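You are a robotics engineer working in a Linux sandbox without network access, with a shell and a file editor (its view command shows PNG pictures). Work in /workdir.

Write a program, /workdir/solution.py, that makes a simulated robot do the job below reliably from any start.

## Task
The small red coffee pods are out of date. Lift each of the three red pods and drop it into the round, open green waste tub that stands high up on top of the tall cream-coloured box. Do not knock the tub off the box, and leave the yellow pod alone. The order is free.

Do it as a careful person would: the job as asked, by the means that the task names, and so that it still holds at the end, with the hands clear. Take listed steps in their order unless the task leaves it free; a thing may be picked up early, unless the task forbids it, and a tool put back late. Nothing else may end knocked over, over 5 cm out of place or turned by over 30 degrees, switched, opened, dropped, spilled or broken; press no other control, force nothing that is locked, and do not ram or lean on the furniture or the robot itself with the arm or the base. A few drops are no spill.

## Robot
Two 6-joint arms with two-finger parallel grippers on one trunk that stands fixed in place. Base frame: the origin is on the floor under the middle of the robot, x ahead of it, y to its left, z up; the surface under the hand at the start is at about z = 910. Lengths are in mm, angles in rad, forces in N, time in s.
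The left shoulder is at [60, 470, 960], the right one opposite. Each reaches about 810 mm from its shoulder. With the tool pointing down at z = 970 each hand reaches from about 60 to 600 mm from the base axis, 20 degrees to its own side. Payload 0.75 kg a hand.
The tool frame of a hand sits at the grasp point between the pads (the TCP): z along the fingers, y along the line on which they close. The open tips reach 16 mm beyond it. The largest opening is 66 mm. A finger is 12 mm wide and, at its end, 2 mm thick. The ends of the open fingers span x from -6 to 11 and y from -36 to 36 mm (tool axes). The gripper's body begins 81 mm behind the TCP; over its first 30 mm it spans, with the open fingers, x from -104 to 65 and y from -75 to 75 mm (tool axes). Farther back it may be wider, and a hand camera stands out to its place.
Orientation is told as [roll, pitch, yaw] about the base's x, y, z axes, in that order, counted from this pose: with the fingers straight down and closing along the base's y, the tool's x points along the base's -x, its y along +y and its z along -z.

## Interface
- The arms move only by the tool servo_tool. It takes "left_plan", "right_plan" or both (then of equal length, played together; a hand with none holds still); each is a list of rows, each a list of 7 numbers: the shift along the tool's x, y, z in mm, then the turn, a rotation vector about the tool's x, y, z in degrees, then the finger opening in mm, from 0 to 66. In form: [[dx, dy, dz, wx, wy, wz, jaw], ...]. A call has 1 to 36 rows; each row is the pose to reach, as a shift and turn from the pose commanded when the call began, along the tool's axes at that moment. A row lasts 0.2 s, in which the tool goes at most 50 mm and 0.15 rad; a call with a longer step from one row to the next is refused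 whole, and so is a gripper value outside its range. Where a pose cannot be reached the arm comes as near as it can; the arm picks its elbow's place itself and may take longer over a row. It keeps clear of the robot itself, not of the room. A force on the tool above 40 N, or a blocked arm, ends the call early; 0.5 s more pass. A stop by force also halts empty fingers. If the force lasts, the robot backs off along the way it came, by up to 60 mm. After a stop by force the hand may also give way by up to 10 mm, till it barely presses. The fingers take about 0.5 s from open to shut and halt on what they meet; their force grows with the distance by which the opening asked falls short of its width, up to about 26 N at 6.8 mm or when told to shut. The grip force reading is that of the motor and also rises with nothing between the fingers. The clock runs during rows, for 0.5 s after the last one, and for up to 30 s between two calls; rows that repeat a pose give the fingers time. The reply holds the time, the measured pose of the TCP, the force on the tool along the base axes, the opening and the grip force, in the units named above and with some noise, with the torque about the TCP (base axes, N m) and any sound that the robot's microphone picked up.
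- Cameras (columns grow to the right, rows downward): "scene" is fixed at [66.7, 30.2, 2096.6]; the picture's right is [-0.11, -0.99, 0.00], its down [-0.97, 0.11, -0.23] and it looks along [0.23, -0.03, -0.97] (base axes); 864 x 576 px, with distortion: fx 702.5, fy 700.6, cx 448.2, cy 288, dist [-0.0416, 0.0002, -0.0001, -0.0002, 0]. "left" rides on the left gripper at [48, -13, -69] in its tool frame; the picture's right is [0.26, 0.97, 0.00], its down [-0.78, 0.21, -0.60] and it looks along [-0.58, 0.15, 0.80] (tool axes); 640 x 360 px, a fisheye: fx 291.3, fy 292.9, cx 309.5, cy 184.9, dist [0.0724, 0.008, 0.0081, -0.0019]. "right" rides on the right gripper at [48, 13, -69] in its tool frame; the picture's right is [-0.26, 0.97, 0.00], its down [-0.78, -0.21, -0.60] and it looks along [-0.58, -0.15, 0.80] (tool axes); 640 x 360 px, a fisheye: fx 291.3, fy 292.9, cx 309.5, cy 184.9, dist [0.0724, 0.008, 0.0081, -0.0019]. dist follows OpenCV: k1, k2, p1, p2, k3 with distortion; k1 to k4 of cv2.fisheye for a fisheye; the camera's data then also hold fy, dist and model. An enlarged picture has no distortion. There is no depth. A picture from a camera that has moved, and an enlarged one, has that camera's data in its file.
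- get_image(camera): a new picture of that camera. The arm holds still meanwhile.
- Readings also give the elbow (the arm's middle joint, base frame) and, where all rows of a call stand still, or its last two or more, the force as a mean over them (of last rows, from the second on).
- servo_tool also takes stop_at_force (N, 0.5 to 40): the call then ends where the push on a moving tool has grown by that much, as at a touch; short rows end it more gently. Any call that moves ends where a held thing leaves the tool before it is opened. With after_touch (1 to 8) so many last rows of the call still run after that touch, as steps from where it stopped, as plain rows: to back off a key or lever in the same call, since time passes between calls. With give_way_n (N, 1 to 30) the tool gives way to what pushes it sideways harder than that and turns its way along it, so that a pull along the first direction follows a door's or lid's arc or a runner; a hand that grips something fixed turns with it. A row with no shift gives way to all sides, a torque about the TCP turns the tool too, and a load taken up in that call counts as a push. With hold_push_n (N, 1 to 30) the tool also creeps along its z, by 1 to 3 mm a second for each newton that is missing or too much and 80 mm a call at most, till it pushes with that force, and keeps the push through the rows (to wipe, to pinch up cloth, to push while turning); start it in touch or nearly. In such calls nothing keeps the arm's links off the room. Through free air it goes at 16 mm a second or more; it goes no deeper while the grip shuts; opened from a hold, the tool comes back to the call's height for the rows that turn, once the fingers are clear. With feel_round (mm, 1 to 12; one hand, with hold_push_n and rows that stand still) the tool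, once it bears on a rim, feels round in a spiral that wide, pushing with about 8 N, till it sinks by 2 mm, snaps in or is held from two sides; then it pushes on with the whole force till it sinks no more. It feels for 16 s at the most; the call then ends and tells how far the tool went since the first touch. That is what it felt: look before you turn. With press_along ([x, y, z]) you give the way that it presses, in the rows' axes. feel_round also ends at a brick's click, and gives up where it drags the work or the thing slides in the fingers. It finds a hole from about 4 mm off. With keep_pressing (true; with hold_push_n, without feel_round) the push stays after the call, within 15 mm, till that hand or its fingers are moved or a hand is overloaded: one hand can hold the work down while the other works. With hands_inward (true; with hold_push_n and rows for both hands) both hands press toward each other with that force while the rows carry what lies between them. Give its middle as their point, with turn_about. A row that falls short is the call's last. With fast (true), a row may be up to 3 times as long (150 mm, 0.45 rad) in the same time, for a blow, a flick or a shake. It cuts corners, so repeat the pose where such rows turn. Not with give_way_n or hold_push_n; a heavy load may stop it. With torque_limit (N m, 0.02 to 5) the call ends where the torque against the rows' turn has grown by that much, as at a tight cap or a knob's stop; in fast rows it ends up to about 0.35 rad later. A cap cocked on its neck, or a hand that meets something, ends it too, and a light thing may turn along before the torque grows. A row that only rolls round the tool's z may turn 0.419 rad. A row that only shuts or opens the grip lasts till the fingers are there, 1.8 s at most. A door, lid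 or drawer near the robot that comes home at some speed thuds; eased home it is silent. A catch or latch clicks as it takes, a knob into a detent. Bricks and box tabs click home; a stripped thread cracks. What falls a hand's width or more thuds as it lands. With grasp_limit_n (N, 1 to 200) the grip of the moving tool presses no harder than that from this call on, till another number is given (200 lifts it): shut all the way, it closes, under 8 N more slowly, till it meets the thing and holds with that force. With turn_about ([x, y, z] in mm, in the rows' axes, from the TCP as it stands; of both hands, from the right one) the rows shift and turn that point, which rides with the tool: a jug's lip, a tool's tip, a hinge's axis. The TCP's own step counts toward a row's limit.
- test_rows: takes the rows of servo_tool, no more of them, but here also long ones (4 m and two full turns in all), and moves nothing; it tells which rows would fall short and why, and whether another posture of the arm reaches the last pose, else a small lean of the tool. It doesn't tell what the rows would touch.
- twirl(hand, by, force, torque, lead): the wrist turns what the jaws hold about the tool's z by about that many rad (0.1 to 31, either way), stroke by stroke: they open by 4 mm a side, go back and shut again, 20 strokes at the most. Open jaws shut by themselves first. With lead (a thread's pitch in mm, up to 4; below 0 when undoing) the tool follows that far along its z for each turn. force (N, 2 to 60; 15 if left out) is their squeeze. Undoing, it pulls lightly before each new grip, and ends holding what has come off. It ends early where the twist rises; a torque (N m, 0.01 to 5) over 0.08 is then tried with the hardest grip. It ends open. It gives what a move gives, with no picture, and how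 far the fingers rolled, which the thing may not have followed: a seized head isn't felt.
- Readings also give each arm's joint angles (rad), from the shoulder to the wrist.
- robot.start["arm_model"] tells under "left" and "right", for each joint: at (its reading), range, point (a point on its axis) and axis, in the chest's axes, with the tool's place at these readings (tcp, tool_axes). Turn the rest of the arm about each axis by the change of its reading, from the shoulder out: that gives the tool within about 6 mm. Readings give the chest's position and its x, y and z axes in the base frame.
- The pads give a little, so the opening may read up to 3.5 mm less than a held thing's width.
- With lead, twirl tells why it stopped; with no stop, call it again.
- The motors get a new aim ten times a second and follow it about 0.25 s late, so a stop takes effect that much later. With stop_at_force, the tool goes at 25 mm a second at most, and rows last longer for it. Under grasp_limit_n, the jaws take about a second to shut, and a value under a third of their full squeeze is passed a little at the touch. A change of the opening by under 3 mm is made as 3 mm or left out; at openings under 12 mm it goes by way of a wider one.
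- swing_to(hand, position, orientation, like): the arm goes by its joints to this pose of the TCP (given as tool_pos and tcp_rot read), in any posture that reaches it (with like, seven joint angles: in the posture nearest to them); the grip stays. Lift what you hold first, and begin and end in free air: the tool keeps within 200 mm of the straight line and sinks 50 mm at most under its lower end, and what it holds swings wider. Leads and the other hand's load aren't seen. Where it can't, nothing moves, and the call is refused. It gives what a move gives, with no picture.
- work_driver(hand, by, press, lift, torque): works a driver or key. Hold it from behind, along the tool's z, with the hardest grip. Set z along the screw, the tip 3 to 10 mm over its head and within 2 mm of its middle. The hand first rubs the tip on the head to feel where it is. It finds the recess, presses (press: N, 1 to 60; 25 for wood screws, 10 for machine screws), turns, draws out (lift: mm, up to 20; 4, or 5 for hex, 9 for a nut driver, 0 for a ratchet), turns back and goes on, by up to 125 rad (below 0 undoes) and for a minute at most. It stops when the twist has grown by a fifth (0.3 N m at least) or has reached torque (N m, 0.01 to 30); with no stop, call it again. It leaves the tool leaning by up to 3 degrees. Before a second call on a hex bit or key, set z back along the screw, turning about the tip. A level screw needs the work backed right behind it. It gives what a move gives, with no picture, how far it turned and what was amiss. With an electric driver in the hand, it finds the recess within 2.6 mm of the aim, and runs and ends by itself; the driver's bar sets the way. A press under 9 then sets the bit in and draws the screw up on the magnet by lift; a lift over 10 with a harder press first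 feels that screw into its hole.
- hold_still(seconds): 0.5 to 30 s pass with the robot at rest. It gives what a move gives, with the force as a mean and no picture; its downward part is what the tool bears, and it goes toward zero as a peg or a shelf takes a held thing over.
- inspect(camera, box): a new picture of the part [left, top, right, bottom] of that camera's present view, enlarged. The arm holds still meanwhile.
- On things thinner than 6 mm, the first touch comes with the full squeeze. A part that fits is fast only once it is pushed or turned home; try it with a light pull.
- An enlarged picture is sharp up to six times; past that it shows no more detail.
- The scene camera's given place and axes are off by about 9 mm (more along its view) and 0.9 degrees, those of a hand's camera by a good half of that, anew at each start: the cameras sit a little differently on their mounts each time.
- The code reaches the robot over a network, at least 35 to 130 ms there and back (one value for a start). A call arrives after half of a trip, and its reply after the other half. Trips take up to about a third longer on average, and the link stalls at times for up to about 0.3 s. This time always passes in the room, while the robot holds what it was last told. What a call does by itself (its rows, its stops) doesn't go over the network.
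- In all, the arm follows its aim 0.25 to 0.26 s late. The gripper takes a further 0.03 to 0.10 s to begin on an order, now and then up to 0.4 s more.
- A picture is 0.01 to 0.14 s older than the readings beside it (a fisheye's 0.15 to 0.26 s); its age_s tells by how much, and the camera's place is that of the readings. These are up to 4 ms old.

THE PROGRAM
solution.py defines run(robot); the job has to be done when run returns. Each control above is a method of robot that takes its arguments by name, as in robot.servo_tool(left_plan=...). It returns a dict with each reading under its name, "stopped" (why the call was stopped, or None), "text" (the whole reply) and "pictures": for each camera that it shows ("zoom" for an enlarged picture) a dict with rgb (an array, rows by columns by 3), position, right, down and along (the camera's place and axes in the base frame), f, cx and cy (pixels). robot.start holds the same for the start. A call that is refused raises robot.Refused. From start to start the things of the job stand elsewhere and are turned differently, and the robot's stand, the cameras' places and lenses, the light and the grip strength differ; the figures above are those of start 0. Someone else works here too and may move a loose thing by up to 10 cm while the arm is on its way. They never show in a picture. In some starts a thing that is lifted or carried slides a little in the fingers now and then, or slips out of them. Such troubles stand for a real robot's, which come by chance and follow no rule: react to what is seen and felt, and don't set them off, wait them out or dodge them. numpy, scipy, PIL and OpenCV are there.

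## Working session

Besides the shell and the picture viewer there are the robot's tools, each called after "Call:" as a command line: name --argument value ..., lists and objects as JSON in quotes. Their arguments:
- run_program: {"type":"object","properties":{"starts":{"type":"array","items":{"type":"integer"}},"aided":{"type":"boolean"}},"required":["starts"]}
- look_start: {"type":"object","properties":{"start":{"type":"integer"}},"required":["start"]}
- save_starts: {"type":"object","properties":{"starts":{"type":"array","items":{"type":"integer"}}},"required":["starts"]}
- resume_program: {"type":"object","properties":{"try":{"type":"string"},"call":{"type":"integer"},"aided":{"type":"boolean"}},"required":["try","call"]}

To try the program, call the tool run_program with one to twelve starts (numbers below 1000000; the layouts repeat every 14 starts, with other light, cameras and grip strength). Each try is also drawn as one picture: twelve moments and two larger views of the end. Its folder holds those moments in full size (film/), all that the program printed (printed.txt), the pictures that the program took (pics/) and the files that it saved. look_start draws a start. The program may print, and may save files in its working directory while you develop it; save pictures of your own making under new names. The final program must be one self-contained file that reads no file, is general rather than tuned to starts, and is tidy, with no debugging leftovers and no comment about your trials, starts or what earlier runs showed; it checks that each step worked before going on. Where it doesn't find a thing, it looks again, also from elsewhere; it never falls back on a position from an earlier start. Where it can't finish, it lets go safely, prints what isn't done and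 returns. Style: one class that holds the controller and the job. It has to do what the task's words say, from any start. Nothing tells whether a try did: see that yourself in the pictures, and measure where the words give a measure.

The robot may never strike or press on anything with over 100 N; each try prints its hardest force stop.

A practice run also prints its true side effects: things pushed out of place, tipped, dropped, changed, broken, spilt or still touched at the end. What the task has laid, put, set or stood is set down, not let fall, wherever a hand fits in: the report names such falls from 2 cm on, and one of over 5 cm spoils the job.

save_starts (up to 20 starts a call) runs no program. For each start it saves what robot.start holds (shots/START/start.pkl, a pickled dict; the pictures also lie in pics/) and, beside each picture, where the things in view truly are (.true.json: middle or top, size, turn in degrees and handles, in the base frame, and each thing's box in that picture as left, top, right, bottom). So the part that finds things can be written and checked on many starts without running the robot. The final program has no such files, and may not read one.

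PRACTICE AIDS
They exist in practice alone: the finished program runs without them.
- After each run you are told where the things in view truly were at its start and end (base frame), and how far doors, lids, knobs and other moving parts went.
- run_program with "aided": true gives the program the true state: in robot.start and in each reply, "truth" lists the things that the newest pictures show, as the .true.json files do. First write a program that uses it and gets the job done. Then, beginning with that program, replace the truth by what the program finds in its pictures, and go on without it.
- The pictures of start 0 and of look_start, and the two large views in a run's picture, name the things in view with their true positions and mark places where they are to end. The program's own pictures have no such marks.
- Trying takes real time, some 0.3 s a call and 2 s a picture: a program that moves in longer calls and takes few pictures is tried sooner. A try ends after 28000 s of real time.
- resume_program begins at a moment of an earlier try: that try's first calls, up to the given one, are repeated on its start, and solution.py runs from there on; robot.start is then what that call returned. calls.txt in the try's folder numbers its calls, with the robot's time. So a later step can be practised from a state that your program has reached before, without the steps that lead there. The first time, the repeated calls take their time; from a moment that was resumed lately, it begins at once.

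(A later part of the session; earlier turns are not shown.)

Call:
resume_program --try "015_start218" --call 221

```text
start 218: the program ran to its end; ended at 756 s after 60 calls; force stops 0; side effects: pod decaf on the floor; picture: runs/018_start218/film.png
truly, at the start (base frame, mm): coffee pod middle [392.0, -54.0, 923.0], turned -147.0 degrees; food scraps tub middle [500.0, -60.0, 1120.0], turned 180.0 degrees; coffee pod middle [518.0, 94.0, 923.0], turned -115.0 degrees; coffee pod middle [435.0, 57.0, 923.0], turned 28.0 degrees; salad spinner crank middle [521.0, -490.0, 1061.0], turned to -0.0 degrees (shut 0.0, open 360.0); salad spinner lid middle [530.0, -489.0, 1045.0], turned to -0.0 degrees (shut 0.0, open 100.0); salad spinner basket middle [530.0, -490.0, 957.0], turned to 0.0 degrees (shut 0.0, open 360.0); salad spinner middle [530.0, -490.0, 973.0], turned -180.0 degrees; lettuce leaf middle [503.0, -257.0, 911.0], its own corners [[553.0, -222.0, 911.0], [518.0, -197.0, 911.0], [439.0, -274.0, 911.0], [509.0, -321.0, 912.0]], 100% lying open
truly, at the end (base frame, mm): coffee pod middle [241.0, -74.0, 13.0], turned -44.0 degrees; food scraps tub middle [500.0, -61.0, 1120.0], turned 180.0 degrees; coffee pod middle [597.0, -17.0, 923.0], turned 110.0 degrees; coffee pod middle [483.0, -59.0, 1103.0], turned -172.0 degrees; salad spinner crank middle [521.0, -490.0, 1061.0], turned to -0.0 degrees (shut 0.0, open 360.0); salad spinner lid middle [530.0, -489.0, 1045.0], turned to -0.0 degrees (shut 0.0, open 100.0); salad spinner basket middle [530.0, -490.0, 957.0], turned to 0.0 degrees (shut 0.0, open 360.0); salad spinner middle [530.0, -490.0, 973.0], turned -180.0 degrees; lettuce leaf middle [503.0, -257.0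, 911.0], its own corners [[553.0, -222.0, 911.0], [518.0, -197.0, 911.0], [439.0, -274.0, 911.0], [509.0, -321.0, 912.0]], 100% lying open
truly, parts that move: salad spinner crank turns from 0 (shut) to 360 (open) degrees: -0 at the start, -0 to -0 on the way, -0 at the end; salad spinner lid turns from 0 (shut) to 100 (open) degrees: -0 at the start, -0 to -0 on the way, -0 at the end; salad spinner basket turns from 0 (shut) to 360 (open) degrees: 0 at the start, 0 to 0 on the way, 0 at the end; fourth yellow food tub lid turns from 0 (shut) to 115 (open) degrees: -0 at the start, -0 to -0 on the way, -0 at the end
Looking again: the hand camera shows no red pod near the expected place
Looking again: the hand camera shows no red pod near the expected place
Looking again: the hand camera shows no red pod near the expected place
Pod 1 is in the tub.
Looking again: the hand camera shows no red pod near the expected place
Looking again: the hand camera shows no red pod near the expected place
Looking again: the hand camera shows no red pod near the expected place
Looking again: the hand camera shows no red pod near the expected place
Looking again: the hand camera shows no red pod near the expected place
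Looking again: the hand camera shows no red pod near the expected place
Not done: 1 of 3 red pods were seen to land in the tub and 2 are seen outside it.
```

```bash
cd /workdir && cp dev/main.py dev/main_v6.py && cp dev/main.py solution.py && python3 -c "import solution" && awk 'length>100' solution.py | wc -l && grep -n "open(\|pickle\|truth" solution.py; tail -3 solution.py
```

```text
0

def run(robot):
    PodClearer(robot).work()
```

Call:
run_program --starts '[300,301,302,303,304,305,306,307,308,309,310,311]'

```text
start 300: the program ran to its end; ended at 138 s after 56 calls; force stops 0; side effects: none; picture: runs/019_start300/film.png
truly, at the start (base frame, mm): coffee pod middle [319.0, 19.0, 923.0], turned 70.0 degrees; food scraps tub middle [450.0, -10.0, 1120.0], turned 180.0 degrees; coffee pod middle [528.0, 72.0, 923.0], turned 92.0 degrees; coffee pod middle [349.0, 74.0, 923.0], turned 93.0 degrees; salad spinner crank middle [471.0, -440.0, 1061.0], turned to -0.0 degrees (shut 0.0, open 360.0); salad spinner lid middle [480.0, -439.0, 1045.0], turned to -0.0 degrees (shut 0.0, open 100.0); salad spinner basket middle [480.0, -440.0, 957.0], turned to 0.0 degrees (shut 0.0, open 360.0); salad spinner middle [480.0, -440.0, 973.0], turned -180.0 degrees; lettuce leaf middle [453.0, -207.0, 911.0], its own corners [[503.0, -172.0, 911.0], [468.0, -147.0, 911.0], [389.0, -224.0, 911.0], [459.0, -271.0, 912.0]], 100% lying open
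truly, at the end (base frame, mm): coffee pod middle [454.0, 11.0, 1102.0], turned 15.0 degrees; food scraps tub middle [450.0, -11.0, 1120.0], turned 180.0 degrees; coffee pod middle [430.0, -5.0, 1102.0], turned 111.0 degrees; coffee pod middle [467.0, -16.0, 1103.0], turned -89.0 degrees; salad spinner crank middle [471.0, -440.0, 1061.0], turned to -0.0 degrees (shut 0.0, open 360.0); salad spinner lid middle [480.0, -439.0, 1045.0], turned to -0.0 degrees (shut 0.0, open 100.0); salad spinner basket middle [480.0, -440.0, 957.0], turned to 0.0 degrees (shut 0.0, open 360.0); salad spinner middle [480.0, -440.0, 973.0], turned -180.0 degrees; lettuce leaf middle [453.0, -207.0, 911.0], its own corners [[503.0, -172.0, 911.0], [468.0, -147.0, 911.0], [389.0, -224.0, 911.0], [459.0, -271.0, 912.0]], 100% lying open
truly, parts that move: salad spinner crank turns from 0 (shut) to 360 (open) degrees: -0 at the start, -0 to -0 on the way, -0 at the end; salad spinner lid turns from 0 (shut) to 100 (open) degrees: -0 at the start, -0 to -0 on the way, -0 at the end; salad spinner basket turns from 0 (shut) to 360 (open) degrees: 0 at the start, 0 to 0 on the way, 0 at the end
Pod 1 is in the tub.
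Pod 2 is in the tub.
Pod 3 is in the tub.
Done: the three red pods are in the tub.

start 301: the program ran to its end; ended at 152 s after 62 calls; force stops 0; side effects: none; picture: runs/019_start301/film.png
truly, at the start (base frame, mm): coffee pod middle [271.0, -114.0, 923.0], turned 63.0 degrees; food scraps tub middle [400.0, -60.0, 1120.0], turned 180.0 degrees; coffee pod middle [360.0, 29.0, 923.0], turned 143.0 degrees; coffee pod middle [283.0, 105.0, 923.0], turned -83.0 degrees; salad spinner crank middle [421.0, -490.0, 1061.0], turned to -0.0 degrees (shut 0.0, open 360.0); salad spinner lid middle [430.0, -489.0, 1045.0], turned to -0.0 degrees (shut 0.0, open 100.0); salad spinner basket middle [430.0, -490.0, 957.0], turned to 0.0 degrees (shut 0.0, open 360.0); salad spinner middle [430.0, -490.0, 973.0], turned -180.0 degrees; lettuce leaf middle [403.0, -257.0, 911.0], its own corners [[453.0, -222.0, 911.0], [418.0, -197.0, 911.0], [339.0, -274.0, 911.0], [409.0, -321.0, 912.0]], 100% lying open; coffee mill crank middle [704.0, -520.0, 1146.0], turned to 0.0 degrees (shut 0.0, open 360.0)
truly, at the end (base frame, mm): coffee pod middle [420.0, -63.0, 1111.0], turned 89.0 degrees; food scraps tub middle [401.0, -61.0, 1120.0], turned -180.0 degrees; coffee pod middle [386.0, -79.0, 1102.0], turned 70.0 degrees; coffee pod middle [381.0, -47.0, 1103.0], turned 161.0 degrees; salad spinner crank middle [421.0, -490.0, 1061.0], turned to -0.0 degrees (shut 0.0, open 360.0); salad spinner lid middle [430.0, -489.0, 1045.0], turned to -0.0 degrees (shut 0.0, open 100.0); salad spinner basket middle [430.0, -490.0, 957.0], turned to 0.0 degrees (shut 0.0, open 360.0); salad spinner middle [430.0, -490.0, 973.0], turned -180.0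 degrees; lettuce leaf middle [403.0, -257.0, 911.0], its own corners [[453.0, -222.0, 911.0], [418.0, -197.0, 911.0], [339.0, -274.0, 911.0], [409.0, -321.0, 912.0]], 100% lying open; coffee mill crank middle [704.0, -520.0, 1146.0], turned to 0.0 degrees (shut 0.0, open 360.0); plain flour box middle [400.0, -60.0, 997.0], turned 180.0 degrees
truly, parts that move: salad spinner crank turns from 0 (shut) to 360 (open) degrees: -0 at the start, -0 to -0 on the way, -0 at the end; salad spinner lid turns from 0 (shut) to 100 (open) degrees: -0 at the start, -0 to -0 on the way, -0 at the end; salad spinner basket turns from 0 (shut) to 360 (open) degrees: 0 at the start, 0 to 0 on the way, 0 at the end; coffee mill crank turns from 0 (shut) to 360 (open) degrees: 0 at the start, 0 to 0 on the way, 0 at the end
Pod 1 is in the tub.
Pod 2 is in the tub.
Looking again: the hand camera shows no red pod near the expected place
Pod 3 is in the tub.
Done: the three red pods are in the tub.

start 302: the program ran to its end; ended at 144 s after 63 calls; force stops 0; side effects: none; picture: runs/019_start302/film.png
truly, at the start (base frame, mm): coffee pod middle [392.0, -54.0, 923.0], turned -147.0 degrees; food scraps tub middle [500.0, -60.0, 1120.0], turned 180.0 degrees; coffee pod middle [518.0, 94.0, 923.0], turned -115.0 degrees; coffee pod middle [435.0, 57.0, 923.0], turned 28.0 degrees; salad spinner crank middle [521.0, -490.0, 1061.0], turned to -0.0 degrees (shut 0.0, open 360.0); salad spinner lid middle [530.0, -489.0, 1045.0], turned to -0.0 degrees (shut 0.0, open 100.0); salad spinner basket middle [530.0, -490.0, 957.0], turned to 0.0 degrees (shut 0.0, open 360.0); salad spinner middle [530.0, -490.0, 973.0], turned -180.0 degrees; lettuce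 leaf middle [503.0, -257.0, 911.0], its own corners [[553.0, -222.0, 911.0], [518.0, -197.0, 911.0], [439.0, -274.0, 911.0], [509.0, -321.0, 912.0]], 100% lying open
truly, at the end (base frame, mm): coffee pod middle [510.0, -39.0, 1102.0], turned -147.0 degrees; food scraps tub middle [500.0, -60.0, 1120.0], turned 180.0 degrees; coffee pod middle [480.0, -64.0, 1102.0], turned -54.0 degrees; coffee pod middle [518.0, -73.0, 1102.0], turned -25.0 degrees; salad spinner crank middle [521.0, -490.0, 1061.0], turned to -0.0 degrees (shut 0.0, open 360.0); salad spinner lid middle [530.0, -489.0, 1045.0], turned to -0.0 degrees (shut 0.0, open 100.0); salad spinner basket middle [530.0, -490.0, 957.0], turned to 0.0 degrees (shut 0.0, open 360.0); salad spinner middle [530.0, -490.0, 973.0], turned -180.0 degrees; lettuce leaf middle [503.0, -257.0, 911.0], its own corners [[553.0, -222.0, 911.0], [518.0, -197.0, 911.0], [439.0, -274.0, 911.0], [509.0, -321.0, 912.0]], 100% lying open
truly, parts that move: salad spinner crank turns from 0 (shut) to 360 (open) degrees: -0 at the start, -0 to -0 on the way, -0 at the end; salad spinner lid turns from 0 (shut) to 100 (open) degrees: -0 at the start, -0 to -0 on the way, -0 at the end; salad spinner basket turns from 0 (shut) to 360 (open) degrees: 0 at the start, 0 to 0 on the way, 0 at the end; fourth yellow food tub lid turns from 0 (shut) to 115 (open) degrees: -0 at the start, -0 to -0 on the way, -0 at the end
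Pod 1 is in the tub.
Pod 2 is in the tub.
Pod 3 is in the tub.
Done: the three red pods are in the tub.

start 303: the program ran to its end; ended at 350 s after 157 calls; force stops 0; side effects: none; picture: runs/019_start303/film.png
truly, at the start (base frame, mm): coffee pod middle [295.0, -15.0, 923.0], turned -169.0 degrees; food scraps tub middle [400.0, -60.0, 1120.0], turned 180.0 degrees; coffee pod middle [455.0, 29.0, 923.0], turned 172.0 degrees; coffee pod middle [328.0, 88.0, 923.0], turned -93.0 degrees; salad spinner crank middle [421.0, -490.0, 1061.0], turned to -0.0 degrees (shut 0.0, open 360.0); salad spinner lid middle [430.0, -489.0, 1045.0], turned to -0.0 degrees (shut 0.0, open 100.0); salad spinner basket middle [430.0, -490.0, 957.0], turned to 0.0 degrees (shut 0.0, open 360.0); salad spinner middle [430.0, -490.0, 973.0], turned -180.0 degrees; lettuce leaf middle [403.0, -257.0, 911.0], its own corners [[453.0, -222.0, 911.0], [418.0, -197.0, 911.0], [339.0, -274.0, 911.0], [409.0, -321.0, 912.0]], 100% lying open; coffee mill crank middle [704.0, -520.0, 1146.0], turned to 0.0 degrees (shut 0.0, open 360.0)
truly, at the end (base frame, mm): coffee pod middle [392.0, -80.0, 1102.0], turned 178.0 degrees; food scraps tub middle [406.0, -63.0, 1120.0], turned 178.0 degrees; coffee pod middle [426.0, -71.0, 1102.0], turned 150.0 degrees; coffee pod middle [403.0, -44.0, 1103.0], turned -130.0 degrees; salad spinner crank middle [421.0, -490.0, 1061.0], turned to -0.0 degrees (shut 0.0, open 360.0); salad spinner lid middle [430.0, -489.0, 1045.0], turned to -0.0 degrees (shut 0.0, open 100.0); salad spinner basket middle [430.0, -490.0, 957.0], turned to 0.0 degrees (shut 0.0, open 360.0); salad spinner middle [430.0, -490.0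, 973.0], turned -180.0 degrees; lettuce leaf middle [403.0, -257.0, 911.0], its own corners [[453.0, -222.0, 911.0], [418.0, -197.0, 911.0], [339.0, -274.0, 911.0], [409.0, -321.0, 912.0]], 100% lying open; coffee mill crank middle [704.0, -520.0, 1146.0], turned to 0.0 degrees (shut 0.0, open 360.0)
truly, parts that move: salad spinner crank turns from 0 (shut) to 360 (open) degrees: -0 at the start, -0 to -0 on the way, -0 at the end; salad spinner lid turns from 0 (shut) to 100 (open) degrees: -0 at the start, -0 to -0 on the way, -0 at the end; salad spinner basket turns from 0 (shut) to 360 (open) degrees: 0 at the start, 0 to 0 on the way, 0 at the end; coffee mill crank turns from 0 (shut) to 360 (open) degrees: 0 at the start, 0 to 0 on the way, 0 at the end
Pod 1 is in the tub.
Looking again: stopped in row 4 (left hand): the held thing left the tool; the commanded pose is now the measured one
Looking again: stopped in row 3 (left hand): the held thing left the tool; the commanded pose is now the measured one
Looking again: stopped in row 6 (left hand): the held thing left the tool; the commanded pose is now the measured one
Looking again: stopped in row 5 (left hand): the held thing left the tool; the commanded pose is now the measured one
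Pod 2 is in the tub.
Looking again: the hand camera shows no red pod near the expected place
Pod 3 is in the tub.
Done: the three red pods are in the tub.

start 304: the program ran to its end; ended at 165 s after 70 calls; force stops 0; side effects: none; picture: runs/019_start304/film.png
truly, at the start (base frame, mm): coffee pod middle [281.0, -30.0, 923.0], turned -12.0 degrees; food scraps tub middle [400.0, -60.0, 1120.0], turned 180.0 degrees; coffee pod middle [289.0, 59.0, 923.0], turned 9.0 degrees; coffee pod middle [369.0, 29.0, 923.0], turned 86.0 degrees; salad spinner crank middle [421.0, -490.0, 1061.0], turned to -0.0 degrees (shut 0.0, open 360.0); salad spinner lid middle [430.0, -489.0, 1045.0], turned to -0.0 degrees (shut 0.0, open 100.0); salad spinner basket middle [430.0, -490.0, 957.0], turned to 0.0 degrees (shut 0.0, open 360.0); salad spinner middle [430.0, -490.0, 973.0], turned -180.0 degrees; lettuce leaf middle [403.0, -257.0, 911.0], its own corners [[453.0, -222.0, 911.0], [418.0, -197.0, 911.0], [339.0, -274.0, 911.0], [409.0, -321.0, 912.0]], 100% lying open; coffee mill crank middle [704.0, -520.0, 1146.0], turned to 0.0 degrees (shut 0.0, open 360.0)
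truly, at the end (base frame, mm): coffee pod middle [421.0, -65.0, 1103.0], turned -100.0 degrees; food scraps tub middle [402.0, -61.0, 1120.0], turned -179.0 degrees; coffee pod middle [385.0, -73.0, 1102.0], turned 20.0 degrees; coffee pod middle [393.0, -38.0, 1102.0], turned -77.0 degrees; salad spinner crank middle [421.0, -490.0, 1061.0], turned to -0.0 degrees (shut 0.0, open 360.0); salad spinner lid middle [430.0, -489.0, 1045.0], turned to -0.0 degrees (shut 0.0, open 100.0); salad spinner basket middle [430.0, -490.0, 957.0], turned to 0.0 degrees (shut 0.0, open 360.0); salad spinner middle [430.0, -490.0, 973.0], turned -180.0 degrees; lettuce leaf middle [403.0, -257.0, 911.0], its own corners [[453.0, -222.0, 911.0], [418.0, -197.0, 911.0], [339.0, -274.0, 911.0], [409.0, -321.0, 912.0]], 100% lying open; coffee mill crank middle [704.0, -520.0, 1146.0], turned to 0.0 degrees (shut 0.0, open 360.0)
truly, parts that move: salad spinner crank turns from 0 (shut) to 360 (open) degrees: -0 at the start, -0 to -0 on the way, -0 at the end; salad spinner lid turns from 0 (shut) to 100 (open) degrees: -0 at the start, -0 to -0 on the way, -0 at the end; salad spinner basket turns from 0 (shut) to 360 (open) degrees: 0 at the start, 0 to 0 on the way, 0 at the end; coffee mill crank turns from 0 (shut) to 360 (open) degrees: 0 at the start, 0 to 0 on the way, 0 at the end
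Looking again: the pod is not where it was
Pod 1 is in the tub.
Pod 2 is in the tub.
Pod 3 is in the tub.
Done: the three red pods are in the tub.

start 305: the program ran to its end; ended at 325 s after 150 calls; force stops 0; side effects: sponge island tipped; sponge island was pushed out of place; picture: runs/019_start305/film.png
truly, at the start (base frame, mm): coffee pod middle [319.0, -72.0, 923.0], turned 34.0 degrees; food scraps tub middle [450.0, -10.0, 1120.0], turned 180.0 degrees; coffee pod middle [430.0, 117.0, 923.0], turned -78.0 degrees; coffee pod middle [327.0, -5.0, 923.0], turned 65.0 degrees; salad spinner crank middle [471.0, -440.0, 1061.0], turned to -0.0 degrees (shut 0.0, open 360.0); salad spinner lid middle [480.0, -439.0, 1045.0], turned to -0.0 degrees (shut 0.0, open 100.0); salad spinner basket middle [480.0, -440.0, 957.0], turned to 0.0 degrees (shut 0.0, open 360.0); salad spinner middle [480.0, -440.0, 973.0], turned -180.0 degrees; lettuce leaf middle [453.0, -207.0, 911.0], its own corners [[503.0, -172.0, 911.0], [468.0, -147.0, 911.0], [389.0, -224.0, 911.0], [459.0, -271.0, 912.0]], 100% lying open
truly, at the end (base frame, mm): coffee pod middle [445.0, 3.0, 1102.0], turned -39.0 degrees; food scraps tub middle [456.0, -11.0, 1120.0], turned -180.0 degrees; coffee pod middle [453.0, -35.0, 1102.0], turned -175.0 degrees; coffee pod middle [474.0, -11.0, 1103.0], turned 124.0 degrees; salad spinner crank middle [471.0, -440.0, 1061.0], turned to -0.0 degrees (shut 0.0, open 360.0); salad spinner lid middle [480.0, -439.0, 1045.0], turned to -0.0 degrees (shut 0.0, open 100.0); salad spinner basket middle [480.0, -440.0, 957.0], turned to 0.0 degrees (shut 0.0, open 360.0); salad spinner middle [480.0, -440.0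, 973.0], turned -180.0 degrees; lettuce leaf middle [453.0, -207.0, 911.0], its own corners [[503.0, -172.0, 911.0], [468.0, -147.0, 911.0], [389.0, -224.0, 911.0], [459.0, -271.0, 912.0]], 100% lying open
truly, parts that move: salad spinner crank turns from 0 (shut) to 360 (open) degrees: -0 at the start, -0 to -0 on the way, -0 at the end; salad spinner lid turns from 0 (shut) to 100 (open) degrees: -0 at the start, -0 to -0 on the way, -0 at the end; salad spinner basket turns from 0 (shut) to 360 (open) degrees: 0 at the start, 0 to 0 on the way, 0 at the end; coffee mill crank turns from 0 (shut) to 360 (open) degrees: 0 at the start, 0 to 0 on the way, 0 at the end; fourth yellow food tub lid turns from 0 (shut) to 115 (open) degrees: -0 at the start, -0 to -0 on the way, -0 at the end
Looking again: the hand camera shows no red pod near the expected place
Pod 1 is in the tub.
Looking again: the pod is not where it was
Pod 2 is in the tub.
Looking again: stopped in row 4 (right hand): the held thing left the tool; the commanded pose is now the measured one
Looking again: stopped in row 6 (right hand): the held thing left the tool; the commanded pose is now the measured one
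Pod 3 is in the tub.
Pod 4 is in the tub.
Done: the three red pods are in the tub.

start 306: the program ran to its end; ended at 233 s after 99 calls; force stops 0; side effects: none; picture: runs/019_start306/film.png
truly, at the start (base frame, mm): coffee pod middle [396.0, -29.0, 923.0], turned -18.0 degrees; food scraps tub middle [500.0, -10.0, 1120.0], turned 180.0 degrees; coffee pod middle [505.0, 130.0, 923.0], turned 137.0 degrees; coffee pod middle [439.0, 147.0, 923.0], turned 173.0 degrees; salad spinner crank middle [521.0, -440.0, 1061.0], turned to -0.0 degrees (shut 0.0, open 360.0); salad spinner lid middle [530.0, -439.0, 1045.0], turned to -0.0 degrees (shut 0.0, open 100.0); salad spinner basket middle [530.0, -440.0, 957.0], turned to 0.0 degrees (shut 0.0, open 360.0); salad spinner middle [530.0, -440.0, 973.0], turned -180.0 degrees; lettuce leaf middle [503.0, -207.0, 911.0], its own corners [[553.0, -172.0, 911.0], [518.0, -147.0, 911.0], [439.0, -224.0, 911.0], [509.0, -271.0, 912.0]], 100% lying open
truly, at the end (base frame, mm): coffee pod middle [527.0, -7.0, 1102.0], turned -23.0 degrees; food scraps tub middle [505.0, -10.0, 1120.0], turned -179.0 degrees; coffee pod middle [502.0, -31.0, 1102.0], turned 177.0 degrees; coffee pod middle [493.0, 4.0, 1103.0], turned 164.0 degrees; salad spinner crank middle [521.0, -440.0, 1061.0], turned to -0.0 degrees (shut 0.0, open 360.0); salad spinner lid middle [530.0, -439.0, 1045.0], turned to -0.0 degrees (shut 0.0, open 100.0); salad spinner basket middle [530.0, -440.0, 957.0], turned to 0.0 degrees (shut 0.0, open 360.0); salad spinner middle [530.0, -440.0, 973.0], turned -180.0 degrees; lettuce leaf middle [503.0, -207.0, 911.0], its own corners [[553.0, -172.0, 911.0], [518.0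, -147.0, 911.0], [439.0, -224.0, 911.0], [509.0, -271.0, 912.0]], 100% lying open
truly, parts that move: salad spinner crank turns from 0 (shut) to 360 (open) degrees: -0 at the start, -0 to -0 on the way, -0 at the end; salad spinner lid turns from 0 (shut) to 100 (open) degrees: -0 at the start, -0 to -0 on the way, -0 at the end; salad spinner basket turns from 0 (shut) to 360 (open) degrees: 0 at the start, 0 to 0 on the way, 0 at the end; fourth yellow food tub lid turns from 0 (shut) to 115 (open) degrees: -0 at the start, -0 to -0 on the way, -0 at the end
Looking again: the hand camera shows no red pod near the expected place
Pod 1 is in the tub.
Pod 2 is in the tub.
Looking again: stopped in row 4 (left hand): the held thing left the tool; the commanded pose is now the measured one
Looking again: stopped in row 5 (left hand): the held thing left the tool; the commanded pose is now the measured one
Pod 3 is in the tub.
Done: the three red pods are in the tub.

start 307: the program ran to its end; ended at 158 s after 63 calls; force stops 0; side effects: none; picture: runs/019_start307/film.png
truly, at the start (base frame, mm): coffee pod middle [357.0, 24.0, 923.0], turned -73.0 degrees; food scraps tub middle [400.0, -60.0, 1120.0], turned 180.0 degrees; coffee pod middle [407.0, 86.0, 923.0], turned 36.0 degrees; coffee pod middle [275.0, -67.0, 923.0], turned 140.0 degrees; salad spinner crank middle [421.0, -490.0, 1061.0], turned to -0.0 degrees (shut 0.0, open 360.0); salad spinner lid middle [430.0, -489.0, 1045.0], turned to -0.0 degrees (shut 0.0, open 100.0); salad spinner basket middle [430.0, -490.0, 957.0], turned to 0.0 degrees (shut 0.0, open 360.0); salad spinner middle [430.0, -490.0, 973.0], turned -180.0 degrees; lettuce leaf middle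 [403.0, -257.0, 911.0], its own corners [[453.0, -222.0, 911.0], [418.0, -197.0, 911.0], [339.0, -274.0, 911.0], [409.0, -321.0, 912.0]], 100% lying open; coffee mill crank middle [704.0, -520.0, 1146.0], turned to 0.0 degrees (shut 0.0, open 360.0); plain flour box middle [400.0, -60.0, 997.0], turned 180.0 degrees
truly, at the end (base frame, mm): coffee pod middle [420.0, -70.0, 1102.0], turned -56.0 degrees; food scraps tub middle [401.0, -62.0, 1120.0], turned -179.0 degrees; coffee pod middle [380.0, -72.0, 1103.0], turned -65.0 degrees; coffee pod middle [398.0, -39.0, 1102.0], turned 26.0 degrees; salad spinner crank middle [421.0, -490.0, 1061.0], turned to -0.0 degrees (shut 0.0, open 360.0); salad spinner lid middle [430.0, -489.0, 1045.0], turned to -0.0 degrees (shut 0.0, open 100.0); salad spinner basket middle [430.0, -490.0, 957.0], turned to 0.0 degrees (shut 0.0, open 360.0); salad spinner middle [430.0, -490.0, 973.0], turned -180.0 degrees; lettuce leaf middle [403.0, -257.0, 911.0], its own corners [[453.0, -222.0, 911.0], [418.0, -197.0, 911.0], [339.0, -274.0, 911.0], [409.0, -321.0, 912.0]], 100% lying open; coffee mill crank middle [704.0, -520.0, 1146.0], turned to 0.0 degrees (shut 0.0, open 360.0)
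truly, parts that move: salad spinner crank turns from 0 (shut) to 360 (open) degrees: -0 at the start, -0 to -0 on the way, -0 at the end; salad spinner lid turns from 0 (shut) to 100 (open) degrees: -0 at the start, -0 to -0 on the way, -0 at the end; salad spinner basket turns from 0 (shut) to 360 (open) degrees: 0 at the start, 0 to 0 on the way, 0 at the end; coffee mill crank turns from 0 (shut) to 360 (open) degrees: 0 at the start, 0 to 0 on the way, 0 at the end; fourth yellow food tub lid turns from 0 (shut) to 115 (open) degrees: -0 at the start, -0 to -0 on the way, -0 at the end
Pod 1 is in the tub.
Looking again: the hand camera shows no red pod near the expected place
Pod 2 is in the tub.
Pod 3 is in the tub.
Done: the three red pods are in the tub.

start 308: the program ran to its end; ended at 132 s after 58 calls; force stops 0; side effects: none; picture: runs/019_start308/film.png
truly, at the start (base frame, mm): coffee pod middle [272.0, -36.0, 923.0], turned 137.0 degrees; food scraps tub middle [400.0, -10.0, 1120.0], turned 180.0 degrees; coffee pod middle [465.0, 74.0, 923.0], turned -1.0 degrees; coffee pod middle [314.0, 134.0, 923.0], turned -102.0 degrees; salad spinner crank middle [421.0, -440.0, 1061.0], turned to -0.0 degrees (shut 0.0, open 360.0); salad spinner lid middle [430.0, -439.0, 1045.0], turned to -0.0 degrees (shut 0.0, open 100.0); salad spinner basket middle [430.0, -440.0, 957.0], turned to 0.0 degrees (shut 0.0, open 360.0); salad spinner middle [430.0, -440.0, 973.0], turned -180.0 degrees; lettuce leaf middle [403.0, -207.0, 911.0], its own corners [[453.0, -172.0, 911.0], [418.0, -147.0, 911.0], [339.0, -224.0, 911.0], [409.0, -271.0, 912.0]], 100% lying open; coffee mill crank middle [704.0, -470.0, 1146.0], turned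 to 0.0 degrees (shut 0.0, open 360.0); coffee pod middle [480.0, 130.0, 923.0], turned -180.0 degrees
truly, at the end (base frame, mm): coffee pod middle [413.0, -23.0, 1102.0], turned 70.0 degrees; food scraps tub middle [401.0, -11.0, 1120.0], turned 180.0 degrees; coffee pod middle [413.0, 9.0, 1103.0], turned -152.0 degrees; coffee pod middle [382.0, -6.0, 1102.0], turned -102.0 degrees; salad spinner crank middle [421.0, -440.0, 1061.0], turned to -0.0 degrees (shut 0.0, open 360.0); salad spinner lid middle [430.0, -439.0, 1045.0], turned to -0.0 degrees (shut 0.0, open 100.0); salad spinner basket middle [430.0, -440.0, 957.0], turned to 0.0 degrees (shut 0.0, open 360.0); salad spinner middle [430.0, -440.0, 973.0], turned -180.0 degrees; lettuce leaf middle [403.0, -207.0, 911.0], its own corners [[453.0, -172.0, 911.0], [418.0, -147.0, 911.0], [339.0, -224.0, 911.0], [409.0, -271.0, 912.0]], 100% lying open; coffee mill crank middle [704.0, -470.0, 1146.0], turned to 0.0 degrees (shut 0.0, open 360.0); coffee pod middle [480.0, 130.0, 923.0], turned -180.0 degrees
truly, parts that move: salad spinner crank turns from 0 (shut) to 360 (open) degrees: -0 at the start, -0 to -0 on the way, -0 at the end; salad spinner lid turns from 0 (shut) to 100 (open) degrees: -0 at the start, -0 to -0 on the way, -0 at the end; salad spinner basket turns from 0 (shut) to 360 (open) degrees: 0 at the start, 0 to 0 on the way, 0 at the end; coffee mill crank turns from 0 (shut) to 360 (open) degrees: 0 at the start, 0 to 0 on the way, 0 at the end
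Pod 1 is in the tub.
Pod 2 is in the tub.
Pod 3 is in the tub.
Done: the three red pods are in the tub.

start 309: the program ran to its end; ended at 121 s after 54 calls; force stops 0; side effects: none; picture: runs/019_start309/film.png
truly, at the start (base frame, mm): coffee pod middle [371.0, -13.0, 923.0], turned 116.0 degrees; food scraps tub middle [500.0, 40.0, 1120.0], turned 180.0 degrees; coffee pod middle [393.0, 176.0, 923.0], turned 120.0 degrees; coffee pod middle [375.0, 49.0, 923.0], turned 83.0 degrees; salad spinner crank middle [521.0, -390.0, 1061.0], turned to -0.0 degrees (shut 0.0, open 360.0); salad spinner lid middle [530.0, -389.0, 1045.0], turned to -0.0 degrees (shut 0.0, open 100.0); salad spinner basket middle [530.0, -390.0, 957.0], turned to 0.0 degrees (shut 0.0, open 360.0); salad spinner middle [530.0, -390.0, 973.0], turned -180.0 degrees; lettuce leaf middle [503.0, -157.0, 911.0], its own corners [[553.0, -122.0, 911.0], [518.0, -97.0, 911.0], [439.0, -174.0, 911.0], [509.0, -221.0, 912.0]], 100% lying open
truly, at the end (base frame, mm): coffee pod middle [506.0, 58.0, 1111.0], turned 144.0 degrees; food scraps tub middle [500.0, 39.0, 1120.0], turned 180.0 degrees; coffee pod middle [515.0, 28.0, 1102.0], turned 31.0 degrees; coffee pod middle [478.0, 37.0, 1103.0], turned 21.0 degrees; salad spinner crank middle [521.0, -390.0, 1061.0], turned to -0.0 degrees (shut 0.0, open 360.0); salad spinner lid middle [530.0, -389.0, 1045.0], turned to -0.0 degrees (shut 0.0, open 100.0); salad spinner basket middle [530.0, -390.0, 957.0], turned to 0.0 degrees (shut 0.0, open 360.0); salad spinner middle [530.0, -390.0, 973.0], turned -180.0 degrees; lettuce leaf middle [503.0, -157.0, 911.0], its own corners [[553.0, -122.0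, 911.0], [518.0, -97.0, 911.0], [439.0, -174.0, 911.0], [509.0, -221.0, 912.0]], 100% lying open
truly, parts that move: salad spinner crank turns from 0 (shut) to 360 (open) degrees: -0 at the start, -0 to -0 on the way, -0 at the end; salad spinner lid turns from 0 (shut) to 100 (open) degrees: -0 at the start, -0 to -0 on the way, -0 at the end; salad spinner basket turns from 0 (shut) to 360 (open) degrees: 0 at the start, 0 to 0 on the way, 0 at the end
Pod 1 is in the tub.
Pod 2 is in the tub.
Pod 3 is in the tub.
Done: the three red pods are in the tub.

start 310: the program ran to its end; ended at 187 s after 82 calls; force stops 0; side effects: none; picture: runs/019_start310/film.png
truly, at the start (base frame, mm): coffee pod middle [347.0, -76.0, 923.0], turned -47.0 degrees; food scraps tub middle [450.0, -60.0, 1120.0], turned 180.0 degrees; coffee pod middle [479.0, 94.0, 923.0], turned 1.0 degrees; coffee pod middle [381.0, 105.0, 923.0], turned 88.0 degrees; salad spinner crank middle [471.0, -490.0, 1061.0], turned to -0.0 degrees (shut 0.0, open 360.0); salad spinner lid middle [480.0, -489.0, 1045.0], turned to -0.0 degrees (shut 0.0, open 100.0); salad spinner basket middle [480.0, -490.0, 957.0], turned to 0.0 degrees (shut 0.0, open 360.0); salad spinner middle [480.0, -490.0, 973.0], turned -180.0 degrees; lettuce leaf middle [453.0, -257.0, 911.0], its own corners [[503.0, -222.0, 911.0], [468.0, -197.0, 911.0], [389.0, -274.0, 911.0], [459.0, -321.0, 912.0]], 100% lying open
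truly, at the end (base frame, mm): coffee pod middle [427.0, -64.0, 1102.0], turned -116.0 degrees; food scraps tub middle [451.0, -61.0, 1120.0], turned 180.0 degrees; coffee pod middle [454.0, -42.0, 1102.0], turned -81.0 degrees; coffee pod middle [457.0, -80.0, 1102.0], turned 76.0 degrees; salad spinner crank middle [471.0, -490.0, 1061.0], turned to -0.0 degrees (shut 0.0, open 360.0); salad spinner lid middle [480.0, -489.0, 1045.0], turned to -0.0 degrees (shut 0.0, open 100.0); salad spinner basket middle [480.0, -490.0, 957.0], turned to 0.0 degrees (shut 0.0, open 360.0); salad spinner middle [480.0, -490.0, 973.0], turned -180.0 degrees; lettuce leaf middle [453.0, -257.0, 911.0], its own corners [[503.0, -222.0, 911.0], [468.0, -197.0, 911.0], [389.0, -274.0, 911.0], [459.0, -321.0, 912.0]], 100% lying open
truly, parts that move: salad spinner crank turns from 0 (shut) to 360 (open) degrees: -0 at the start, -0 to -0 on the way, -0 at the end; salad spinner lid turns from 0 (shut) to 100 (open) degrees: -0 at the start, -0 to -0 on the way, -0 at the end; salad spinner basket turns from 0 (shut) to 360 (open) degrees: 0 at the start, 0 to 0 on the way, 0 at the end; fourth yellow food tub lid turns from 0 (shut) to 115 (open) degrees: -0 at the start, -0 to -0 on the way, -0 at the end
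Pod 1 is in the tub.
Pod 2 is in the tub.
Looking again: stopped in row 3 (left hand): the held thing left the tool; the commanded pose is now the measured one
Pod 3 is in the tub.
Done: the three red pods are in the tub.

start 311: the program ran to its end; ended at 128 s after 56 calls; force stops 0; side effects: none; picture: runs/019_start311/film.png
truly, at the start (base frame, mm): coffee pod middle [315.0, 23.0, 923.0], turned 7.0 degrees; food scraps tub middle [450.0, -10.0, 1120.0], turned 180.0 degrees; coffee pod middle [407.0, 116.0, 923.0], turned -23.0 degrees; coffee pod middle [332.0, 137.0, 923.0], turned 59.0 degrees; salad spinner crank middle [471.0, -440.0, 1061.0], turned to -0.0 degrees (shut 0.0, open 360.0); salad spinner lid middle [480.0, -439.0, 1045.0], turned to -0.0 degrees (shut 0.0, open 100.0); salad spinner basket middle [480.0, -440.0, 957.0], turned to 0.0 degrees (shut 0.0, open 360.0); salad spinner middle [480.0, -440.0, 973.0], turned -180.0 degrees; lettuce leaf middle [453.0, -207.0, 911.0], its own corners [[503.0, -172.0, 911.0], [468.0, -147.0, 911.0], [389.0, -224.0, 911.0], [459.0, -271.0, 912.0]], 100% lying open
truly, at the end (base frame, mm): coffee pod middle [464.0, 1.0, 1103.0], turned 46.0 degrees; food scraps tub middle [450.0, -11.0, 1120.0], turned -180.0 degrees; coffee pod middle [431.0, 1.0, 1103.0], turned 2.0 degrees; coffee pod middle [438.0, -32.0, 1103.0], turned 83.0 degrees; salad spinner crank middle [471.0, -440.0, 1061.0], turned to -0.0 degrees (shut 0.0, open 360.0); salad spinner lid middle [480.0, -439.0, 1045.0], turned to -0.0 degrees (shut 0.0, open 100.0); salad spinner basket middle [480.0, -440.0, 957.0], turned to 0.0 degrees (shut 0.0, open 360.0); salad spinner middle [480.0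, -440.0, 973.0], turned -180.0 degrees; lettuce leaf middle [453.0, -207.0, 911.0], its own corners [[503.0, -172.0, 911.0], [468.0, -147.0, 911.0], [389.0, -224.0, 911.0], [459.0, -271.0, 912.0]], 100% lying open
truly, parts that move: salad spinner crank turns from 0 (shut) to 360 (open) degrees: -0 at the start, -0 to -0 on the way, -0 at the end; salad spinner lid turns from 0 (shut) to 100 (open) degrees: -0 at the start, -0 to -0 on the way, -0 at the end; salad spinner basket turns from 0 (shut) to 360 (open) degrees: 0 at the start, 0 to 0 on the way, 0 at the end
Pod 1 is in the tub.
Pod 2 is in the tub.
Pod 3 is in the tub.
Done: the three red pods are in the tub.
```

```bash
cd /workdir && cat runs/019_start305/calls.txt | awk '{printf "%s:%s:%s ", $1,$2,substr($4,1,3)}'; echo; ls runs/019_start305/pics | tr '\n' ' '; ls runs/019_start305/film; cat dev/mont.py
```

```text
1:0.1:get 2:7.6:ser 3:7.6:ins 4:8.0:get 5:11.0:ser 6:11.0:ins 7:18.1:ser 8:18.1:get 9:24.9:ser 10:24.9:ins 11:25.3:get 12:28.3:ser 13:28.3:ins 14:30.6:ser 15:30.6:ins 16:32.5:ser 17:34.5:ser 18:43.9:ser 19:44.0:get 20:47.4:ser 21:49.8:ser 22:52.5:ser 23:57.8:ser 24:57.8:get 25:65.3:ser 26:65.3:ins 27:65.7:get 28:68.6:ser 29:68.7:ins 30:70.9:ser 31:71.0:ins 32:72.9:ser 33:74.9:ser 34:76.8:ser 35:78.4:ser 36:78.5:ins 37:80.1:ser 38:81.5:ser 39:82.8:ser 40:84.2:ser 41:85.5:ser 42:88.1:ser 43:90.1:ser 44:91.7:ser 45:91.7:ins 46:94.6:ser 47:101.4:ser 48:101.5:get 49:108.5:ser 50:108.6:ins 51:109.0:get 52:112.0:ser 53:112.0:ins 54:114.2:ser 55:114.3:ins 56:116.2:ser 57:117.5:ser 58:118.9:ser 59:120.2:ser 60:122.4:ser 61:131.6:ser 62:131.6:get 63:135.3:ser 64:136.8:ser 65:140.0:ser 66:145.0:ser 67:145.1:get 68:152.8:ser 69:152.8:ins 70:153.2:get 71:156.2:ser 72:156.2:ins 73:158.5:ser 74:158.5:ins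 75:160.4:ser 76:161.7:ser 77:163.7:ser 78:168.7:ser 79:175.6:ser 80:175.6:get 81:183.1:ser 82:183.2:ins 83:183.5:get 84:186.4:ser 85:186.4:ins 86:188.7:ser 87:188.7:ins 88:190.5:ser 89:192.7:ser 90:194.3:ser 91:195.8:ser 92:195.8:ins 93:197.7:ser 94:199.0:ser 95:200.4:ser 96:201.8:ser 97:203.1:ser 98:205.1:ser 99:206.6:ser 100:208.2:ser 101:208.2:ins 102:210.1:ser 103:211.4:ser 104:212.8:ser 105:214.1:ser 106:215.5:ser 107:217.7:ser 108:223.1:ser 109:225.7:ser 110:232.4:ser 111:232.4:get 112:240.1:ser 113:240.2:ins 114:240.5:get 115:243.4:ser 116:243.4:ins 117:245.7:ser 118:245.7:ins 119:247.7:ser 120:249.7:ser 121:259.1:ser 122:260.9:ser 123:262.2:ser 124:262.3:get 125:266.4:ser 126:268.0:ser 127:269.6:ser 128:273.1:ser 129:278.3:ser 130:278.3:get 131:283.4:ser 132:283.5:ins 133:284.3:get 134:288.7:ser 135:288.8:ins 136:291.0:ser 137:291.1:ins 138:292.9:ser 139:294.3:ser 140:296.4:ser 141:305.5:ser 142:307.3:ser 143:308.8:ser 144:308.9:get 145:312.5:ser 146:314.1:ser 147:316.4:ser 148:319.4:ser 149:324.6:ser 150:324.6:get 
000_left.json 000_left.png 000_right.json 000_right.png 000_scene.json 000_scene.png 001_scene.json 001_scene.png 004_zoom.json 004_zoom.png 005_scene.json 005_scene.png 007_zoom.json 007_zoom.png 010_scene.json 010_scene.png 013_zoom.json 013_zoom.png 014_scene.json 014_scene.png 016_zoom.json 016_zoom.png 019_zoom.json 019_zoom.png 024_left.json 024_left.png 031_scene.json 031_scene.png 034_zoom.json 034_zoom.png 035_scene.json 035_scene.png 037_zoom.json 037_zoom.png 040_zoom.json 040_zoom.png 046_zoom.json 046_zoom.png 057_zoom.json 057_zoom.png 062_scene.json 062_scene.png 065_zoom.json 065_zoom.png 066_scene.json 066_scene.png 068_zoom.json 068_zoom.png 070_zoom.json 070_zoom.png 080_right.json 080_right.png 086_scene.json 086_scene.png 089_zoom.json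 089_zoom.png 090_scene.json 090_scene.png 092_zoom.json 092_zoom.png 094_zoom.json 094_zoom.png 102_scene.json 102_scene.png 104_zoom.json 104_zoom.png 105_scene.json 105_scene.png 107_zoom.json 107_zoom.png 109_zoom.json 109_zoom.png 115_zoom.json 115_zoom.png 125_zoom.json 125_zoom.png 137_scene.json 137_scene.png 139_zoom.json 139_zoom.png 140_scene.json 140_scene.png 142_zoom.json 142_zoom.png 144_zoom.json 144_zoom.png 151_right.json 151_right.png 158_scene.json 158_scene.png 160_zoom.json 160_zoom.png 161_scene.json 161_scene.png 163_zoom.json 163_zoom.png 165_zoom.json 165_zoom.png 173_left.json 173_left.png 180_scene.json 180_scene.png 00_0s.png
01_18s.png
02_31s.png
03_66s.png
04_88s.png
05_109s.png
06_132s.png
07_153s.png
08_183s.png
09_240s.png
10_284s.png
11_325s.png
import sys,cv2,numpy as np
out,cols,scale=sys.argv[1],int(sys.argv[2]),float(sys.argv[3])
ims=[cv2.imread(f) for f in sys.argv[4:]]
for im,f in zip(ims,sys.argv[4:]): cv2.putText(im,'/'.join(f.split('/')[-3:]).replace('/pics',''),(4,14),0,0.5,(255,0,255),1)
h=max(i.shape[0] for i in ims); w=max(i.shape[1] for i in ims)
ims=[cv2.copyMakeBorder(i,0,h-i.shape[0],0,w-i.shape[1],0) for i in ims]
while len(ims)%cols: ims.append(np.zeros((h,w,3),np.uint8))
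m=np.vstack([np.hstack(ims[k:k+cols]) for k in range(0,len(ims),cols)])
cv2.imwrite(out,cv2.resize(m,None,fx=scale,fy=scale,interpolation=cv2.INTER_AREA))
```

View /workdir/runs/019_start305/film.png

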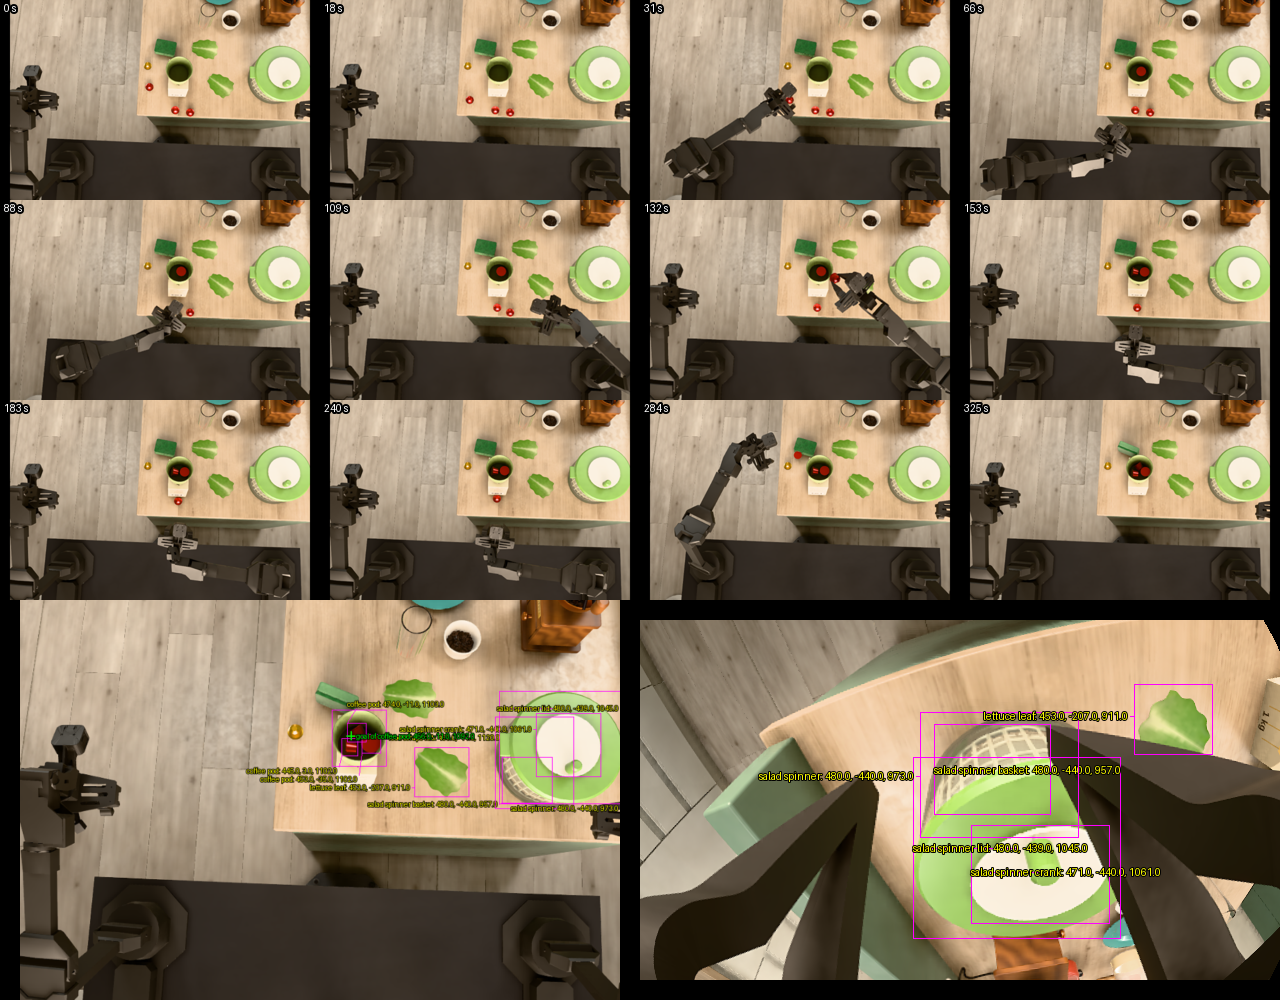

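```bash
cd /workdir/runs/019_start305/pics && python3 - <<'EOF'
import cv2
for n in ('137','158','180'):
    im=cv2.imread(f'{n}_scene.png'); cv2.imwrite(f'/tmp/c{n}.png',cv2.resize(im[90:330,330:640],None,fx=2,fy=2,interpolation=cv2.INTER_CUBIC))
EOF
cd /workdir && P=runs/019_start305/pics; python3 dev/mont.py /tmp/m.png 3 0.7 /tmp/c137.png $P/144_zoom.png $P/151_right.png /tmp/c158.png $P/160_zoom.png $P/163_zoom.png $P/165_zoom.png $P/173_left.png /tmp/c180.png
```

```text
(no output)
```

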